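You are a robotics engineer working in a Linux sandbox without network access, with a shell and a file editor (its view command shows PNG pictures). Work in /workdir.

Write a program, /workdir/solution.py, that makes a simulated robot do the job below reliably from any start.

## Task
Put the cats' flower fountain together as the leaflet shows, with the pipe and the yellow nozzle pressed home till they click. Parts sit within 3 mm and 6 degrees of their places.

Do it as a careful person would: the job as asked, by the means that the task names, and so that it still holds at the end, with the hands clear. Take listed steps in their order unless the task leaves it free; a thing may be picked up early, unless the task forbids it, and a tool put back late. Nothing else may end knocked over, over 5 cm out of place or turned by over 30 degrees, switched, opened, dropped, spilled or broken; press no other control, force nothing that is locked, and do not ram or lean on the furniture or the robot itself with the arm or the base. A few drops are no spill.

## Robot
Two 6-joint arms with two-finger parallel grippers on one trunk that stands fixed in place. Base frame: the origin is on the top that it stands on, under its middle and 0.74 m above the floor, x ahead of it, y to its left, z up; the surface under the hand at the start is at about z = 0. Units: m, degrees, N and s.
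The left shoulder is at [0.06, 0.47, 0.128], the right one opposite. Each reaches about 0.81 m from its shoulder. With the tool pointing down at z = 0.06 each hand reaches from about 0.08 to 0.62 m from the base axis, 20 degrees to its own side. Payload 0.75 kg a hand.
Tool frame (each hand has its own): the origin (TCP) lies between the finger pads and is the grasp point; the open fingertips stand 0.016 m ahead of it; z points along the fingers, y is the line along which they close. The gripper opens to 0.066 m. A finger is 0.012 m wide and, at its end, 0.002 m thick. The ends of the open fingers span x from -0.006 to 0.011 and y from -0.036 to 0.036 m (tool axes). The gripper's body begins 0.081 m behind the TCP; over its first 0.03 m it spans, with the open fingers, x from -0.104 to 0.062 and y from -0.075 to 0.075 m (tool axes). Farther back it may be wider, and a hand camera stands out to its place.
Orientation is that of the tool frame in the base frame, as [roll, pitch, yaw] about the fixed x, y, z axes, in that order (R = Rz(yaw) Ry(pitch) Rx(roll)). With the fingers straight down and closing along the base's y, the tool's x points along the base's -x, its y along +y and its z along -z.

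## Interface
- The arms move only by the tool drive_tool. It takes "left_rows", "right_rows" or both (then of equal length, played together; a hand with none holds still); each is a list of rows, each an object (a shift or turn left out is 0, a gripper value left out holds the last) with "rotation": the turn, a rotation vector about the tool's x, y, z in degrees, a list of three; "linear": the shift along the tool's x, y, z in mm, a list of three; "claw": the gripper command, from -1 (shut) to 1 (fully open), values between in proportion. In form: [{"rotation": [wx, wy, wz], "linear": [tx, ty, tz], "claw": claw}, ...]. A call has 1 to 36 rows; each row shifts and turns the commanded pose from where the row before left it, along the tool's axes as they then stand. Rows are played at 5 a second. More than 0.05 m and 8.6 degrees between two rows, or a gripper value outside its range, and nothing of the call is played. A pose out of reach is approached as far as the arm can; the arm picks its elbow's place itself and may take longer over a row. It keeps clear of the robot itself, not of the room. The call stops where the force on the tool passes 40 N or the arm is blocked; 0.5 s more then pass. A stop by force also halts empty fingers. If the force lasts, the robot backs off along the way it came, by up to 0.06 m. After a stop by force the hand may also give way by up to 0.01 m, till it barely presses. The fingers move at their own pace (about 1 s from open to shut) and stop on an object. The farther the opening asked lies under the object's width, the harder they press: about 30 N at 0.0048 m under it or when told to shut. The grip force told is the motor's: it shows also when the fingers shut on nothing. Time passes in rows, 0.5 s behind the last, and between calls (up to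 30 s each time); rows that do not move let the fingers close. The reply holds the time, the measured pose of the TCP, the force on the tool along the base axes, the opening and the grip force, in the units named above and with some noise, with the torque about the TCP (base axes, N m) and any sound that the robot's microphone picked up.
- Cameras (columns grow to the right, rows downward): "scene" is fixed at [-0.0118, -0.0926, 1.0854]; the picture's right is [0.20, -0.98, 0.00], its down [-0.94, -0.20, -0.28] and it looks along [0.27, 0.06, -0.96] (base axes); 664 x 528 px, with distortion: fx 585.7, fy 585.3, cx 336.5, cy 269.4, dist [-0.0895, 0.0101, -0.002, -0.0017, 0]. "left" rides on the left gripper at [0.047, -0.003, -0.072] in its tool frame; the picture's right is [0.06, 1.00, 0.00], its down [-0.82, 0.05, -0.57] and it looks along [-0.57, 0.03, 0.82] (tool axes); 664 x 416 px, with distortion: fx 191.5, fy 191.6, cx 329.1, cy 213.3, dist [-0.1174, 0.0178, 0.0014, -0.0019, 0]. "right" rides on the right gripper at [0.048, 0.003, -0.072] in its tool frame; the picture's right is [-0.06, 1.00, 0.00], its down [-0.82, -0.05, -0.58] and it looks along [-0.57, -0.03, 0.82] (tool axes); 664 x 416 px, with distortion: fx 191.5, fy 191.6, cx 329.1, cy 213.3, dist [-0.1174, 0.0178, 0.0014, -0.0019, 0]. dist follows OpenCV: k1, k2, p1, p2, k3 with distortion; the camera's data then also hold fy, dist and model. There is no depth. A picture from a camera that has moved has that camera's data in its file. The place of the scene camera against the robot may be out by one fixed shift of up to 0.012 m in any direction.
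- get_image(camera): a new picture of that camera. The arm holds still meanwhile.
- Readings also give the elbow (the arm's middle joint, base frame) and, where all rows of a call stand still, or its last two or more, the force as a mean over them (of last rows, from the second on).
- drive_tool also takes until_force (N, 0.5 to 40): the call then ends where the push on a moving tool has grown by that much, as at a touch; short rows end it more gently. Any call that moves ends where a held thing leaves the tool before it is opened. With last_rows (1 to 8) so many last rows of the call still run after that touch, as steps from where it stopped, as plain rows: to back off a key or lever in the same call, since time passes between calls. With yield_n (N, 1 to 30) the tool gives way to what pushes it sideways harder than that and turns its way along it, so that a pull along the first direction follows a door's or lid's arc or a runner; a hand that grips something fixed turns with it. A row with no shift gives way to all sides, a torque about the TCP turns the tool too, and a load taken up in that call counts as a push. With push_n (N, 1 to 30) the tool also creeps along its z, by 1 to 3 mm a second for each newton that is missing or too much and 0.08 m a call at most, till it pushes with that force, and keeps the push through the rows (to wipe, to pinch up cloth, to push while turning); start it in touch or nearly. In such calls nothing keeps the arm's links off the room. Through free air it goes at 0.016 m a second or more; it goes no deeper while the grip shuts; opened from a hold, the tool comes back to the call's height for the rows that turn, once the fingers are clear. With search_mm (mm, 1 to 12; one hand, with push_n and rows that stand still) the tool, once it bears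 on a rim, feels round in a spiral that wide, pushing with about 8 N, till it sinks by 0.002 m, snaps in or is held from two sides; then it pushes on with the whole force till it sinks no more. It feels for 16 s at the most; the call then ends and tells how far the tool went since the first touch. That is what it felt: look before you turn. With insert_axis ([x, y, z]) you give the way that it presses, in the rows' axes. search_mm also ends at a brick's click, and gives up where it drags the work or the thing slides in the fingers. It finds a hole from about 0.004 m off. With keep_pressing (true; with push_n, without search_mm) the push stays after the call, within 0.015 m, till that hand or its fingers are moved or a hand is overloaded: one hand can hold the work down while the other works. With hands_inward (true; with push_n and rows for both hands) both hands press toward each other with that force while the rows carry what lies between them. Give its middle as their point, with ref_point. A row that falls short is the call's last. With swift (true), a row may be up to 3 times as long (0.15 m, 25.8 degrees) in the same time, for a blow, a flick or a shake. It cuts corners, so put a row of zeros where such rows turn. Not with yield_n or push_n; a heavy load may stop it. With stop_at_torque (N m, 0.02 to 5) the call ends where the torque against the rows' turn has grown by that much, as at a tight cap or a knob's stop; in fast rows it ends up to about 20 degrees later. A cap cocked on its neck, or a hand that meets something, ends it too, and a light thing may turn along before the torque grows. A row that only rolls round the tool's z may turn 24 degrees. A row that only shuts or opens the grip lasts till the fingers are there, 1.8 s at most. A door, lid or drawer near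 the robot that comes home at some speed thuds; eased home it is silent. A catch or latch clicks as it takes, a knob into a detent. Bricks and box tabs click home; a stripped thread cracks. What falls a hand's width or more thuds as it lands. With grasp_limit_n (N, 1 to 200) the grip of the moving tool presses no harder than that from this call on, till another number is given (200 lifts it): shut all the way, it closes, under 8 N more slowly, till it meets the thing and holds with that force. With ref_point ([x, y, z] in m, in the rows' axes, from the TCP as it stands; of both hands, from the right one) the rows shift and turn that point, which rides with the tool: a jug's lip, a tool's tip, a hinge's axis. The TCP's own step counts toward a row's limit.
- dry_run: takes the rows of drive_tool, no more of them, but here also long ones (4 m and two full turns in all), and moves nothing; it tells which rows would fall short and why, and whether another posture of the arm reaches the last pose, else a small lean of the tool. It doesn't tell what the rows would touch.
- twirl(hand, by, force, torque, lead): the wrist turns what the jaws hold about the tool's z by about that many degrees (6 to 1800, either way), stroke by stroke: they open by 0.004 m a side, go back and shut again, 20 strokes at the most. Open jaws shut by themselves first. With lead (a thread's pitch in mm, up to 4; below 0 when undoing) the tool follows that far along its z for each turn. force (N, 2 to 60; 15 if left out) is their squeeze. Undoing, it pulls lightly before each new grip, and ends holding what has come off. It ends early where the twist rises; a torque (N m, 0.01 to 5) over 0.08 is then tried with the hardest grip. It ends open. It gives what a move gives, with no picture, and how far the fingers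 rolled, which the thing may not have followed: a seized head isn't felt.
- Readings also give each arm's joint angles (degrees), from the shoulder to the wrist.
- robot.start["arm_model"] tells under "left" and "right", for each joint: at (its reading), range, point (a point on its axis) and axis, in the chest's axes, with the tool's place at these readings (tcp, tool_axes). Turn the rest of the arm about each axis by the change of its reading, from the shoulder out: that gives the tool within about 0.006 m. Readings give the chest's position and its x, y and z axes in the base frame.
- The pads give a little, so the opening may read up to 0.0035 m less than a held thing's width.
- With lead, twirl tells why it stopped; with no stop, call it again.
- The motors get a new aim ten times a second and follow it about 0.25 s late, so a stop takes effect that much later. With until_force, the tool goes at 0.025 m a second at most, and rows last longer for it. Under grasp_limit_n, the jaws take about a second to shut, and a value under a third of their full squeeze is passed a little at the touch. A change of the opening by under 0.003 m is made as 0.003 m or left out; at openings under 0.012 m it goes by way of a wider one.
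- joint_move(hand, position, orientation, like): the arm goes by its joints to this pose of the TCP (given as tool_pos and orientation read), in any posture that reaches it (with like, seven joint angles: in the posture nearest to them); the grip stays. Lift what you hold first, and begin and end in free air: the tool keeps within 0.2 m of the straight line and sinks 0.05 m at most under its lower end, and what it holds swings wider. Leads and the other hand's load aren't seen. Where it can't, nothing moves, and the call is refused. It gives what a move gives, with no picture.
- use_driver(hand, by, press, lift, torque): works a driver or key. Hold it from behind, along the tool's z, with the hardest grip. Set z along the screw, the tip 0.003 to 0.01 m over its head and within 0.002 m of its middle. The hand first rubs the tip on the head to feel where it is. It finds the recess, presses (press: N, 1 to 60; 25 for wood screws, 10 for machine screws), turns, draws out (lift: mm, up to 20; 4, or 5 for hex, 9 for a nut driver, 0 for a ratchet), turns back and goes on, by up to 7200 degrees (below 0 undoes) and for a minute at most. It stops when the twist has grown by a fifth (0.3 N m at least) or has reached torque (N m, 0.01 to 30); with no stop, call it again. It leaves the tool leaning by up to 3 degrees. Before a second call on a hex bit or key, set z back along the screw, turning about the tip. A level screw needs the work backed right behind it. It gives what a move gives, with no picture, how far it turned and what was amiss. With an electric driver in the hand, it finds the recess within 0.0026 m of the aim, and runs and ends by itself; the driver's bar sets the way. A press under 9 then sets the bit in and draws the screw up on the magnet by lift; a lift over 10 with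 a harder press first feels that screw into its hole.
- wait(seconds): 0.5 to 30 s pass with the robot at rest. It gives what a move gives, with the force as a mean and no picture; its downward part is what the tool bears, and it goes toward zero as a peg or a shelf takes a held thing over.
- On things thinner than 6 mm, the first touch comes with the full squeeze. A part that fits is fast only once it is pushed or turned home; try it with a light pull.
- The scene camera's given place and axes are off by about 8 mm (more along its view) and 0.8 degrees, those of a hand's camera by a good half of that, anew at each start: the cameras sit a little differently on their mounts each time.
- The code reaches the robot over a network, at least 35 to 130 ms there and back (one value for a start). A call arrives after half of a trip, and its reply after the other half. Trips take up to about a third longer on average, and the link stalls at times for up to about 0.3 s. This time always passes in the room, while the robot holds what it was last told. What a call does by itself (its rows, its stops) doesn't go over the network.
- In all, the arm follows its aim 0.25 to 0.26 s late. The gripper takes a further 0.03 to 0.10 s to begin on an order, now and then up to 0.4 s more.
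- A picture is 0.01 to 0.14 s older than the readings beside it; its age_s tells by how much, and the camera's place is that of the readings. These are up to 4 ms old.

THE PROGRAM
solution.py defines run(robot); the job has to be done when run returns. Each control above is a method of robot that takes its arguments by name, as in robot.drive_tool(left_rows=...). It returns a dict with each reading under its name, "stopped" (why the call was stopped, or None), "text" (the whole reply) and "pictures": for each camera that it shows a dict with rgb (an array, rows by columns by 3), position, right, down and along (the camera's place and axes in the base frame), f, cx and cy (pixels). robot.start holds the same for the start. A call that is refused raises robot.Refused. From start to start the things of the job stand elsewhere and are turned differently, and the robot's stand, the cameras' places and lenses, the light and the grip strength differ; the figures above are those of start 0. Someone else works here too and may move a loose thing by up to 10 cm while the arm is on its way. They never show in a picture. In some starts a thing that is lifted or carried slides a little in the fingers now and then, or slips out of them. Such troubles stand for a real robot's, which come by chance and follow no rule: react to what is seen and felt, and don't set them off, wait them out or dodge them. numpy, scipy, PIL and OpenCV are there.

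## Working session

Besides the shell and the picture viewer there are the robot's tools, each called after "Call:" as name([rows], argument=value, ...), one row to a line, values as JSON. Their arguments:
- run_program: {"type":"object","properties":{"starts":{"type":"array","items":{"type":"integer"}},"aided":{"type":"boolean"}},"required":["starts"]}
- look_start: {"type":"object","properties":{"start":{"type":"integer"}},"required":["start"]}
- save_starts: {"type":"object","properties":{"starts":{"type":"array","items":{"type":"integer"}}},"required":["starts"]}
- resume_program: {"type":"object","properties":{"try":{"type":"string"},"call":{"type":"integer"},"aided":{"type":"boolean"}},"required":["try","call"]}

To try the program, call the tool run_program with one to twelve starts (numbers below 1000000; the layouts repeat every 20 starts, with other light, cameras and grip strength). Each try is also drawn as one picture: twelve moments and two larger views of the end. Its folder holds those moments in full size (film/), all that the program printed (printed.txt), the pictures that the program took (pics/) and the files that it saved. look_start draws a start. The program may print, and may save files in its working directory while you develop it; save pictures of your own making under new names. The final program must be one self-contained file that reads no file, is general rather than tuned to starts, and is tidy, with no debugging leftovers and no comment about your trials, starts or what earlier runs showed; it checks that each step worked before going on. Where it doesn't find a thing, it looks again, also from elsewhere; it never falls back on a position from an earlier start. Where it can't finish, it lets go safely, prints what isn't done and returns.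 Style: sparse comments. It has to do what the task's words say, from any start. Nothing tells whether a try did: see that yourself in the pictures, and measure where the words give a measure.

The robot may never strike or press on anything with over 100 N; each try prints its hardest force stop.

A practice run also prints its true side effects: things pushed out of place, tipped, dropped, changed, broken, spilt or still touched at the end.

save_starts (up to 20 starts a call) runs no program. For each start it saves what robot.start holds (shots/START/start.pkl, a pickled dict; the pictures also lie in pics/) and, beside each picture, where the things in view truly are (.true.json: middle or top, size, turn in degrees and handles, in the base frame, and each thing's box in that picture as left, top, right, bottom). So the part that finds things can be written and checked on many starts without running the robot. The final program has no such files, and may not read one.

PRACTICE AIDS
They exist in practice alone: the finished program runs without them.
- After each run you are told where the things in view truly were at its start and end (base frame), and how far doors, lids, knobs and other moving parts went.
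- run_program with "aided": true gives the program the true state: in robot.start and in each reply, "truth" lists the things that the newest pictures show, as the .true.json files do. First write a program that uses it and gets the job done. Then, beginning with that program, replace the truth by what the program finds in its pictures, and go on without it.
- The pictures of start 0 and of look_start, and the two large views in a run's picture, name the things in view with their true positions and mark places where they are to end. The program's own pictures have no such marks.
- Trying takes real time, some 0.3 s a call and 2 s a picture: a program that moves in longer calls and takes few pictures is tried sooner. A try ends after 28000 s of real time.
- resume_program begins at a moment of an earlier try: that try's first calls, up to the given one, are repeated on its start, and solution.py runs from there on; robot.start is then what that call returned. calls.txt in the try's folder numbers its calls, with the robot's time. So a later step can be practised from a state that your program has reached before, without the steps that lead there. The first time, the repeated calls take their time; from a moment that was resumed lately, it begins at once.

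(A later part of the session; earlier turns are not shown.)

```bash
cd /workdir; wc -l src/*.py; cat src/p1_shapes.py src/p2_vision.py
```

```text
  287 src/p1_shapes.py
  274 src/p2_vision.py
  239 src/p3_arm.py
  217 src/p4_eyes.py
  117 src/p5_plan.py
  393 src/p6_task.py
 1527 total
"""Puts the flower fountain together: pump, sponge, pipe, holder, filters, cover, flower, nozzle.

Lengths are in mm. One Kalman filter holds the arms' errors, the cameras' mounts and the parts'
poses; it is fed by fitting the parts' edges in the pictures.
"""
import functools
import itertools

import cv2
import numpy as np
from scipy.spatial.distance import cdist
from scipy.spatial.transform import Rotation

DEG = np.pi / 180
X, Y, Z = np.eye(3)
ONE = np.eye(4)
norm = np.linalg.norm


class Trouble(Exception):
    """A step that didn't work."""


# ---------------------------------------------------------------- geometry

def pose(rotation, place):
    T = np.eye(4)
    T[:3, :3], T[:3, 3] = rotation, place
    return T


def shift(x=0.0, y=0.0, z=0.0):
    return pose(np.eye(3), (x, y, z))


def spin(vector):
    return cv2.Rodrigues(np.array(vector, float))[0]


def turn(axis, degrees):
    return pose(spin(axis * degrees * DEG), 0)


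def as_pose(twist):
    return pose(spin(twist[3:]), twist[:3])


def as_poses(twists):
    T = np.tile(ONE, (len(twists), 1, 1))
    T[:, :3, :3], T[:, :3, 3] = Rotation.from_rotvec(twists[:, 3:]).as_matrix(), twists[:, :3]
    return T


def as_twist(T):
    return np.concatenate([T[:3, 3], Rotation.from_matrix(T[:3, :3]).as_rotvec()])


def inv(T):
    return pose(T[:3, :3].T, -T[:3, :3].T @ T[:3, 3])


def carry(T, points):
    return points @ T[:3, :3].T + T[:3, 3]


def skew(v):
    return np.array([[0, -v[2], v[1]], [v[2], 0, -v[0]], [-v[1], v[0], 0]])


def adjoint(T):
    A = np.zeros((6, 6))
    A[:3, :3] = A[3:, 3:] = T[:3, :3]
    A[:3, 3:] = skew(T[:3, 3]) @ T[:3, :3]
    return A


def wrap(angle, period=360):
    return (angle + period / 2) % period - period / 2


def yaw_of(T):
    return np.arctan2(T[1, 0] - T[0, 1], T[0, 0] + T[1, 1]) / DEG


def tilt_of(T):
    return np.arccos(np.clip(T[2, 2], -1, 1)) / DEG


def level(T):
    return shift(*T[:3, 3]) @ turn(Z, yaw_of(T))


def apart(A, B):
    change = as_twist(inv(A) @ B)
    return norm(change[:3]) + 100 * norm(change[3:])


def angle_about(axis, a, b):
    return np.arctan2(axis @ skew(a) @ b, a @ b - (axis @ a) * (axis @ b))


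def spread(across, up, tilt, yaw):
    return np.array([across, across, up, tilt * DEG, tilt * DEG, yaw * DEG])


# ---------------------------------------------------------------- shapes

# Log colour as (red - green, blue - green, green), and how far each may stray.
COLOURS = {
    'blue': ((-0.20, 0.11, 5.2), (0.14, 0.14, 1.0)),
    'green': ((-0.30, -0.72, 5.4), (0.22, 0.35, 1.0)),
    'teal': ((-0.50, 0.02, 5.3), (0.24, 0.20, 1.0)),
    'orange': ((0.50, -0.55, 5.1), (0.17, 0.25, 1.0)),
    'yellow': ((0.06, -1.00, 5.5), (0.20, 0.40, 1.0)),
    'grey': ((0.00, -0.02, 5.4), (0.14, 0.17, 0.9)),
    'white': ((0.02, -0.05, 5.6), (0.16, 0.18, 0.5)),
    'slate': ((0.00, 0.00, 4.15), (0.13, 0.16, 0.7)),
}
KEYS = list(COLOURS) + ['dark', 'light', 'any']


class Block:
    """An upright prism with rounded corners, hollow if it has a wall.

    Its edges, by letter: t top outline against what lies behind, c crease of the top, b bottom
    outline, v sides, o whole top outline, f and n its far and near half. The key tells what lies
    inside them.
    """

    def __init__(self, half, radius, heights, edges='', key='any', at=(0, 0), wall=0, solid=True, trust=1):
        self.half, self.radius, self.heights, self.trust = np.array(half, float), radius, heights, trust
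        self.kinds, self.key, self.at, self.wall, self.solid = edges, key, np.array(at, float), wall, solid
        angles = np.arange(24) * 15 * DEG
        sides = np.column_stack([np.cos(angles), np.sin(angles), np.zeros(24)])
        self.normals = np.vstack([sides, Z, -Z])
        reach = sides[:, :2] @ self.at + abs(sides[:, :2]) @ (self.half - radius) + radius
        self.offsets = np.concatenate([reach, [heights[1], -heights[0]]])

    def outline(self, pitch):
        """Points round the block and their outward normals, anticlockwise."""
        points, normals = [], []
        core = self.half - self.radius
        corners = [core * s for s in ((1, 1), (-1, 1), (-1, -1), (1, -1))]
        for k, corner in enumerate(corners):
            count = max(3, round(self.radius * np.pi / 2 / pitch)) if self.radius else 0
            for angle in (k + (np.arange(count) + 0.5) / max(count, 1)) * np.pi / 2:
                normals.append([np.cos(angle), np.sin(angle), 0])
                points.append(corner + self.radius * np.array(normals[-1][:2]))
            side = corners[(k + 1) % 4] - corner
            count = round(norm(side) / pitch)
            for t in 0.04 + 0.92 * (np.arange(count) + 0.5) / max(count, 1):
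                normals.append([(0, 1, 0), (-1, 0, 0), (0, -1, 0), (1, 0, 0)][k])
                points.append(corner + t * side + self.radius * np.array(normals[-1][:2]))
        return np.column_stack([np.array(points) + self.at, np.zeros(len(points))]), np.array(normals, float)

    def edges(self, pitch):
        """Rows of point, tangent, two directions from which it shows, key and trust."""
        low, high = self.heights
        key, plain = KEYS.index(self.key), KEYS.index('any')
        rows = []
        for p, n in zip(*self.outline(pitch)):
            t, top, foot = skew(Z) @ n, p + high * Z, p + low * Z
            cases = {'t': [(top, t, Z, -n, key), (top, -t, n, -Z, key)], 'c': [(top, t, Z, n, plain)],
                     'b': [(foot, t, n, Z, key), (foot, -t, -Z, -n, key)], 'o': [(top, t, Z, Z, key)],
                     'f': [(top, t, Z, -n, key)], 'n': [(top, t, Z, n, key)], 'v': []}
            rows += [case for kind in self.kinds for case in cases[kind]]
        if 'v' in self.kinds:
            step = 20 if self.radius else 90
            count = max(3, round((high - low) / pitch))
            for angle in np.arange(step / 2, 360, step):
                a, n, b = (turn(Z, angle + k * step / 2)[:3, 0] for k in (-1, 0, 1))
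                p = np.append(self.at + np.sign(n[:2].round(6)) * (self.half - self.radius), 0) + self.radius * n
                for z in low + (high - low) * (np.arange(count) + 0.5) / count:
                    rows += [(p + z * Z, Z, a, -b, key), (p + z * Z, -Z, b, -a, key)]
        return np.array([np.hstack([*row, self.trust]) for row in rows]).reshape(-1, 14)

    def hides(self, points, eye, margin):
        toward = (eye - points) @ self.normals.T
        toward[abs(toward) < 1e-9] = 1e-9
        room = self.offsets + margin - points @ self.normals.T

        def span(room):
            t = room / toward
            return np.where(toward < 0, t, 0).max(1).clip(0), np.where(toward > 0, t, 1).min(1)

        enter, leave = span(room)
        if not self.wall:
            return enter < leave
        first, last = span(room + np.concatenate([np.full(24, -2 * margin - self.wall), [1e3, 0]]))
        return (enter < leave) & ((first > enter + 1e-6) | (last < leave - 1e-6))

    def distance(self, points):
        d = abs(points[:, :2] - self.at) - (self.half - self.radius)
        flat = norm(d.clip(0), axis=1) + d.max(1).clip(None, 0) - self.radius
        if self.wall:
            flat = np.maximum(flat, -flat - self.wall)
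        tall = np.maximum(points[:, 2] - self.heights[1], self.heights[0] - points[:, 2])
        return np.hypot(flat.clip(0), tall.clip(0)) + np.maximum(flat, tall).clip(None, 0)


def disc(radius, heights, *args, **options):
    return Block((radius, radius), radius, heights, *args, **options)


def hole(radius, height, at=(0, 0)):
    return disc(radius, (height, height), 'o', 'dark', at=at, solid=False)


def fence(x, half, height):
    return [Block(half, 0, (height, height), 'f', 'dark', at=(x, 0), solid=False, trust=0.5),
            Block(np.add(half, 2.2), 0, (0, height), 'n', 'light', at=(x, 0), wall=2.2, trust=0.3)]


class Shape:
    def __init__(self, blocks, colour, anchor, period, pitch=2.5, keep=None):
        """`anchor`: height and size of a patch of its colour; `period`: the turn that leaves it alike."""
        self.colour, self.anchor, self.period = colour, anchor, period
        self.solids = [block for block in blocks if block.solid]
        self.blocks, self.pitch = blocks, pitch
        edges = np.vstack([block.edges(pitch) for block in blocks])
        self.edges = edges if keep is None else edges[keep(edges)]
        self.hull = np.vstack([block.outline(10)[0] + z * Z for block in self.solids for z in block.heights])
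        self.height = self.hull[:, 2].max()
        self.middle = self.height / 2 * Z
        self.size = norm(self.hull - self.middle, axis=1).max()

    def hides(self, points, eye, margin):
        return np.any([block.hides(points, eye, margin) for block in self.solids], axis=0)

    def distance(self, points):
        return np.min([block.distance(points) for block in self.solids], axis=0)


SHAPES = {
    'basin': Shape([Block((100, 80), 15.3, (0, 85), 'tcv', 'blue', wall=3), Block((97, 77), 12.3, (85, 85), 'f', 'dark', solid=False),
                    *fence(8, (21.2, 18.2), 13.2), *fence(46.8, (12.1, 18.2), 13.2)], 'blue', (45, 70), 360, 4),
    'cover': Shape([Block((100, 80), 16.3, (7, 10.2), 't', 'green'), disc(19, (10, 28), 'c'), hole(7, 28),
                    Block((95, 75), 12, (0, 7)),
                    *[Block((1.9, 11), 0, (10.2, 10.2), 'o', 'dark', at=at, solid=False)
                      for at in itertools.product((-78.2, 78.2), (-36.1, 0, 36.1))]], 'green', (10, 70), 180, 4),
    'holder': Shape([Block((93.5, 73.5), 13, (0, 3.9), 'tb', 'grey'), disc(13.6, (4, 27), 'c'), hole(7, 27),
                     *fence(-56.5, (29.2, 61.2), 9), *fence(56.5, (29.2, 61.2), 9)], 'grey', (4, 65), 180, 5),
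    'filter': Shape([Block((28, 60), 0, (0, 8.5), 'tb', 'white'),
                     Block((6.5, 13.5), 0, (8.5, 23.5), 'tbcv', 'teal')], 'teal', (20, 7), 180, 3),
    'pump': Shape([Block((20, 17), 0, (0, 30), 'tbcv', 'slate'), disc(10, (30, 41), 'o', 'light', at=(-8, 0)),
                   hole(6.5, 41, (-8, 0))], 'slate', (22, 14), 360),
    'sponge': Shape([Block((11, 17), 0, (0, 30), 'tbcv', 'orange')], 'orange', (20, 10), 180),
    'squeezed sponge': Shape([Block((11, 13), 0, (0, 30), 'tbc', 'orange')], 'orange', (20, 10), 180, 2,
                             keep=lambda edges: abs(edges[:, 4]) > 0.5),
    'flower': Shape([*[disc(9.5, (13, 17), 't', 'white', at=turn(Z, a)[:2, 0] * 18.6) for a in range(0, 360, 60)],
                     disc(10, (0, 18)), disc(17, (13, 16)), hole(6.4, 18)], 'white', (17, 22), 60,
                    keep=lambda edges: abs(np.hypot(edges[:, 0], edges[:, 1]) - 13) > 5.5),
    'nozzle': Shape([disc(10.8, (0, 14), 'tbv', 'yellow'), disc(6, (14, 18))], 'yellow', (10, 7), 0, 2),
    'pipe': Shape([disc(5.8, (0, 11), 'bv', 'dark'), disc(6.1, (11, 97), 'tv', 'grey'), hole(3.7, 98)], 'grey', (65, 5), 0),
    'cup': Shape([disc(11, (0, 20))], None, (0, 0), 0),
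    'tray': Shape([Block((145, 145), 0, (0, 25), 'b', 'dark', wall=5),
                   *[Block((half, half), 0, (z, z), edges, key, solid=False)
                     for half, z, edges, key in ((141, 18, 'f', 'dark'), (141, 5, 'f', 'light'), (145, 18, 'n', 'light'))]],
                  None, (0, 0), 90, 10),
}


def finger_lines(width, side):
    """The end of a finger, its inner edge and its outer edge, each by two points in the tool frame."""
    lines = np.array([[(8.2, 0, 16), (-1.6, 0, 16)], [(-1.6, 0, 16), (-21.85, 5.7, -40)],
                      [(19.7, 25.7, -40), (8.2, 2, 16)]])
    return (lines + width / 2 * Y) * (1, side, 1)


def finger_edges(width):
    rows = []
    for side in (1, -1):
        for (a, b), span in zip(finger_lines(width, side), ((0.2, 0.8, 5), (0.08, 0.7, 14), (0.55, 0.95, 14))):
            rows += [np.hstack([a + t * (b - a), side * (b - a) / norm(b - a), -Z, -Z, KEYS.index('dark'), 1])
                     for t in np.linspace(*span)]
    return np.array(rows)


@functools.lru_cache
def hand_points(width):
    """Points on the fingers, on the gripper's body and on its camera, in the tool frame."""
    fingers = [(x, side * (width / 2 + y), 16 - back)
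               for back in (0, 5, 10, 16, 23, 31, 40, 48, 56, 66, 76, 86) for side in (1, -1)
               for x in (8.2 + 0.21 * back, 3 - 0.07 * back, -1.6 - 0.36 * back) for y in (0, 2 + 0.42 * back)]
    body = itertools.product(np.linspace(-104, 25, 12), np.linspace(-75, 75, 13), (-78, -111))
    camera = itertools.product((34, 45, 56, 68), np.linspace(-24, 24, 5), (-63, -80, -100))
    return np.array(fingers + list(body) + list(camera))


# ---------------------------------------------------------------- pictures

# Brightness and two colour differences; those count double, since shadows hardly change them.
TONES = np.array([(0.58, 0.58, 0.58), (1.4, 0, -1.4), (0.8, -1.6, 0.8)], np.float32).T


def sample(image, uv, mode=cv2.INTER_LINEAR):
    uv = uv.astype(np.float32)
    return cv2.remap(image, uv[..., 0], uv[..., 1], mode, borderMode=cv2.BORDER_REPLICATE)


def likeness(rgb, key):
    """How much each colour is the key's, so that it falls across an edge from inside to outside."""
    log = np.log(rgb.clip(0) + 10)
    green = log[..., 1]
    if KEYS[key] in ('dark', 'light'):
        return green * (-1.6 if KEYS[key] == 'dark' else 1.6)
    mean, stray = COLOURS[KEYS[key]]
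    parts = (log[..., 0] - green, log[..., 2] - green, green)
    return np.exp(-0.5 * sum(((part - m) / s) ** 2 for part, m, s in zip(parts, mean, stray)))


def faces(edges, poses):
    """For each pose of a shape before a camera: which of its edges are turned so that they show."""
    eye = -(poses[:, None, :3, 3] @ poses[:, :3, :3])[:, 0]
    return np.all([eye @ edges[:, k:k + 3].T > (edges[:, k:k + 3] * edges[:, :3]).sum(1) for k in (6, 9)], 0)


class Picture:
    def __init__(self, shot):
        self.rgb = cv2.GaussianBlur(shot['rgb'].astype(np.float32), (0, 0), 0.6)
        self.focal, self.centre = np.array([shot['f'], shot['fy']]), np.array([shot['cx'], shot['cy']])
        self.lens = np.array(shot['dist'], float)
        axes = np.column_stack([shot['right'], shot['down'], shot['along']])
        self.pose = pose(Rotation.from_matrix(axes).as_matrix(), np.array(shot['position']) * 1000)
        self.clear = np.zeros(self.rgb.shape[:2], np.uint8)
        self.clear[3:-3, 3:-3] = 1
        self.cache = {}

    def sure(self, part, merit=0.52):
        return part in self.seen and self.seen[part].merit > merit

    def project(self, points):
        depth = np.maximum(points[..., 2], 1)
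        x, y = (points[..., 0] / depth).clip(-2.6, 2.6), (points[..., 1] / depth).clip(-2.6, 2.6)
        k1, k2, p1, p2, k3 = self.lens.tolist()
        r = x * x + y * y
        gain = 1 + r * (k1 + r * (k2 + r * k3))
        u = x * gain + 2 * p1 * x * y + p2 * (r + 2 * x * x)
        v = y * gain + 2 * p2 * x * y + p1 * (r + 2 * y * y)
        return np.stack([u, v], -1) * self.focal + self.centre

    def rays(self, uv):
        flat = cv2.undistortPointsIter(((uv - self.centre) / self.focal)[:, None], np.eye(3), self.lens,
                                       None, None, (cv2.TERM_CRITERIA_COUNT, 40, 0))
        return np.column_stack([flat[:, 0], np.ones(len(uv))])

    def mask_fingers(self, tool, width):
        rows, columns = self.clear.shape
        for side in (1, -1):
            end, inner, outer = finger_lines(width, side)
            uv = self.project(carry(tool, np.array([outer.mean(0), end[0], end[1], inner[1]])))
            border = columns if uv[0, 0] > uv[1, 0] else 0
            corners = np.vstack([uv, [uv[3, 0], rows], [border, rows], [border, uv[0, 1] - 4]]).astype(np.int32)
            cv2.fillPoly(self.clear, [corners], 0)
            cv2.polylines(self.clear, [corners], True, 0, 7)

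    def shows(self, points):
        uv = self.project(points).round().astype(int).clip(0, np.array(self.clear.shape[::-1]) - 1)
        return (self.clear[uv[..., 1], uv[..., 0]] > 0) & (points[..., 2] > 15)

    def trace(self, points, tangents):
        """Edge points in the picture, and their outward normals there."""
        uv = self.project(points)
        along = self.project(points + 0.2 * tangents) - uv
        return uv, along[..., ::-1] * (-1, 1) / np.sqrt((along ** 2).sum(-1, keepdims=True) + 1e-12)

    def likeness(self, key):
        if key not in self.cache:
            self.cache[key] = likeness(self.rgb, key)
        return self.cache[key]

    def slope(self, key, blur):
        if (key, blur) not in self.cache:
            soft = cv2.GaussianBlur(self.likeness(key), (0, 0), blur)
            scale = -2.5 * np.hypot(blur, 1) / 8
            self.cache[key, blur] = cv2.merge([cv2.Sobel(soft, -1, k, 1 - k, scale=scale) for k in (1, 0)])
        return self.cache[key, blur]

    def grain(self, blur):
        """The direction of the edges round each pixel, as a doubled angle."""
        if ('grain', blur) not in self.cache:
            u, v = (cv2.Sobel(self.rgb @ TONES, -1, k, 1 - k, scale=1 / 8) for k in (1, 0))
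            uu, vv, uv = (u * u).sum(2), (v * v).sum(2), (u * v).sum(2)
            field = cv2.merge([uu - vv, 2 * uv]) / (uu + vv + 16 ** 2)[..., None]
            self.cache['grain', blur] = cv2.GaussianBlur(field, (0, 0), blur) * np.float32(np.hypot(blur, 2) / 2)
        return self.cache['grain', blur]

    def scores(self, edges, poses, blur):
        """For each pose of a shape before the camera: how well its edges meet the picture's."""
        R, t = poses[:, :3, :3].astype(np.float32), poses[:, None, :3, 3].astype(np.float32)
        edges = edges.astype(np.float32)
        points, tangents = edges[:, 0:3] @ R.transpose(0, 2, 1) + t, edges[:, 3:6] @ R.transpose(0, 2, 1)
        facing = faces(edges, poses)
        uv, normals = self.trace(points, tangents)
        u, v, grain = normals[..., 0], normals[..., 1], sample(self.grain(blur), uv)
        score = 0.25 * (grain[..., 0] * (u * u - v * v) + grain[..., 1] * 2 * u * v).clip(-0.4, 1)
        for key in set(edges[:, 12].astype(int)) - {KEYS.index('any')}:
            some = edges[:, 12] == key
            score[:, some] += (sample(self.slope(key, blur), uv[:, some]) * normals[:, some]).sum(-1).clip(-0.1, 0.35)
        return (score * (facing & self.shows(points))).sum(1) / (facing.sum(1) + 3)

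    def find_edges(self, uv, normals, keys, reach):
        """For each normal: where the picture's edge lies on it, how much that counts, and if one could show."""
        steps = np.arange(-reach - 2, reach + 2.1, 0.5)
        line = uv[:, None] + steps[None, :, None] * normals[:, None]
        aside = (normals[:, ::-1] * (1, -1))[:, None]
        left, middle, right = (sample(self.rgb, line + k * aside, cv2.INTER_CUBIC) for k in (-1, 0, 1))
        rgb, steps = (left + middle + right) / 3, steps[4:-4]
        slope = norm((rgb[:, 5:-3] - rgb[:, 3:-5]) @ TONES, axis=2) + 1e-6
        square = (2 - 1.5 * norm((right - left)[:, 4:-4] @ TONES, axis=2) / slope).clip(0, 1)
        brightest = rgb[:, 4:-4].max(2)
        strong = (slope / (4 + 0.03 * brightest) - 0.5).clip(0, 1)
        suits = np.ones_like(slope)
        for key in set(keys.astype(int)) - {KEYS.index('any')}:
            like = likeness(rgb[keys == key], key)
            least = 0 if KEYS[key] in ('dark', 'light') else 0.4
            suits[keys == key] = (least + (like[:, 1:-7] - like[:, 7:-1]) / 0.25).clip(least / 2, 1)
        weight = np.zeros_like(slope)
        weight[:, 1:-1] = (slope[:, 1:-1] >= slope[:, 2:]) & (slope[:, 1:-1] > slope[:, :-2])
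        weight *= square * strong * suits
        i, j = np.arange(len(uv)), (weight * slope ** 0.3 * np.exp(-(steps / reach) ** 2)).argmax(1).clip(1, len(steps) - 2)
        a, b, c = slope[i, j - 1], slope[i, j], slope[i, j + 1]
        offset = steps[j] + 0.25 * (a - c) / np.minimum(a - 2 * b + c, -1e-6)
        blind = (rgb[:, 4:-4].min((1, 2)) > 225) | (brightest.max(1) < 45)
        return offset.clip(-reach, reach), weight[i, j], ~blind


class Fit:
    """A shape's pose before a camera, refined from `start` by its edges under a Gaussian prior."""

    def __init__(self, picture, visible, start, expected, covariance):
        self.pose, self.quality, self.count, self.merit, self.surprise = start, 0, 0, 0, 0
        prior = np.linalg.inv(covariance)
        for reach in (4, 3, 2, 2):
            edges = visible(self.pose)
            if len(edges) < 12:
                return
            uv, normals = picture.trace(carry(self.pose, edges[:, :3]), edges[:, 3:6] @ self.pose[:3, :3].T)
            offset, weight, lit = picture.find_edges(uv, normals, edges[:, 12], reach)
            found = uv + offset[:, None] * normals
            # Points closer together than a few pixels don't err independently.
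            share = min(1.0, 2 * np.pi * np.sqrt(uv.var(0).sum()) / (2.5 * len(uv)))
            for _ in range(2):
                points = carry(self.pose, edges[:, :3])
                here = picture.project(points)
                miss = ((found - here) * normals).sum(1)
                pull = np.column_stack([((picture.project(points + 0.01 * axis) - here) * normals).sum(1) * 100
                                        for axis in self.pose[:3, :3].T])
                J = np.column_stack([pull, np.cross(edges[:, :3], pull)])
                w = share * (weight * edges[:, 13]) ** 2 / (1 + (miss / (0.2 * reach)) ** 2) / 0.4 ** 2
                # Blur moves all edges of one kind outward or inward a little.
                kinds = edges[:, 12:13] == np.unique(edges[:, 12])
                blurred = (kinds.T * w) / (kinds.T @ w + 1 / 0.25 ** 2)[:, None]
                weighted = (J - kinds @ (blurred @ J)).T * w
                self.information, force = weighted @ J, weighted @ miss
                error = as_twist(inv(expected) @ self.pose)
                change = np.linalg.solve(self.information + prior, force - prior @ error)
                self.pose = self.pose @ as_pose(change)
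                self.force = force - self.information @ change
        near = abs(miss) < 0.65 + 0.25 * picture.focal[0] / norm(points, axis=1)
        self.edges, self.met, self.miss = edges, near * (weight / 0.7).clip(0, 1), miss
        counts = edges[:, 13] * np.maximum(lit, self.met)
        self.quality, self.count = self.met @ edges[:, 13] / (counts.sum() + 1), counts.sum()
        self.merit, self.surprise = self.quality * self.count / (self.count + 10), np.sqrt(error @ prior @ error)


# ---------------------------------------------------------------- estimation

class Frame:
    """A pose against a parent frame, with six places in the filter for its error."""

    def __init__(self, belief, parent, T, sigma):
        self.belief, self.parent, self.T = belief, parent, T
        self.slot = belief.add(self, sigma)

    def locate(self):
        """The pose in the world, and the twist that each error of the filter gives it."""
        W, J = self.parent.locate() if self.parent else (ONE, np.zeros((6, len(self.belief.P))))
        W = W @ self.T
        J[:, self.slot] += adjoint(W)
        return W, J

    @property
    def world(self):
        return self.parent.world @ self.T if self.parent else self.T

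    def against(self, other):
        (W, J), (V, K) = self.locate(), other.locate() if other else (ONE, 0)
        return inv(V) @ W, adjoint(inv(W)) @ (J - K)

    def correct(self, change):
        self.T = self.T @ as_pose(change)

    def loosen(self, sigma):
        self.belief.P[self.slot, self.slot] += np.diag(np.square(sigma))

    def reset(self, parent, T, sigma):
        self.parent, self.T = parent, T
        self.belief.P[self.slot], self.belief.P[:, self.slot] = 0, 0
        self.loosen(sigma)

    def move(self, T):
        A = np.eye(len(self.belief.P))
        A[self.slot, self.slot] = adjoint(inv(T))
        self.T, self.belief.P = self.T @ T, A @ self.belief.P @ A.T

    def attach(self, parent):
        T, H = self.against(parent)
        A = np.eye(len(self.belief.P))
        A[self.slot] = H
        self.parent, self.T, self.belief.P = parent, T, A @ self.belief.P @ A.T


class Belief:
    def __init__(self):
        self.P, self.frames = np.zeros((0, 0)), []

    def add(self, frame, sigma):
        count = len(self.P)
        self.P = np.pad(self.P, (0, len(sigma)))
        self.P[count:, count:] = np.diag(np.square(sigma))
        self.frames.append(frame)
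        return slice(count, len(self.P))

    def expect(self, frame, camera):
        T, H = frame.against(camera)
        return T, H @ self.P @ H.T

    def fuse(self, frame, camera, measured, information, force, floor):
        done = np.zeros(len(self.P))
        for _ in range(3):
            T, H = frame.against(camera)
            gain = self.P @ H.T @ np.linalg.inv(information @ (H @ self.P @ H.T + floor) + np.eye(6))
            change = gain @ (force - information @ (as_twist(inv(measured) @ T) - H @ done)) - done
            done += change
            for each in self.frames:
                each.correct(change[each.slot])
        self.P = self.P - gain @ information @ H @ self.P
        self.P = (self.P + self.P.T) / 2


# How far a part may have gone unnoticed, by its state.
PLAY = {'loose': spread(6, 0.5, 0.3, 5), 'lost': spread(6, 0.5, 0.3, 5), 'held': spread(3, 3, 5, 4), 'put': spread(3, 4, 4, 4), 'seated': spread(0.7, 0.3, 0.7, 1)}


class Part(Frame):
    def __init__(self, belief, name):
        super().__init__(belief, None, ONE, np.zeros(6))
        self.name, self.shape, self.known, self.state = name, SHAPES[name], False, 'loose'

    @property
    def root(self):
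        return self.parent.root if isinstance(self.parent, Part) else self

    @property
    def there(self):
        return self.known and self.root.known

    @property
    def middle(self):
        return carry(self.world, self.shape.middle)
```

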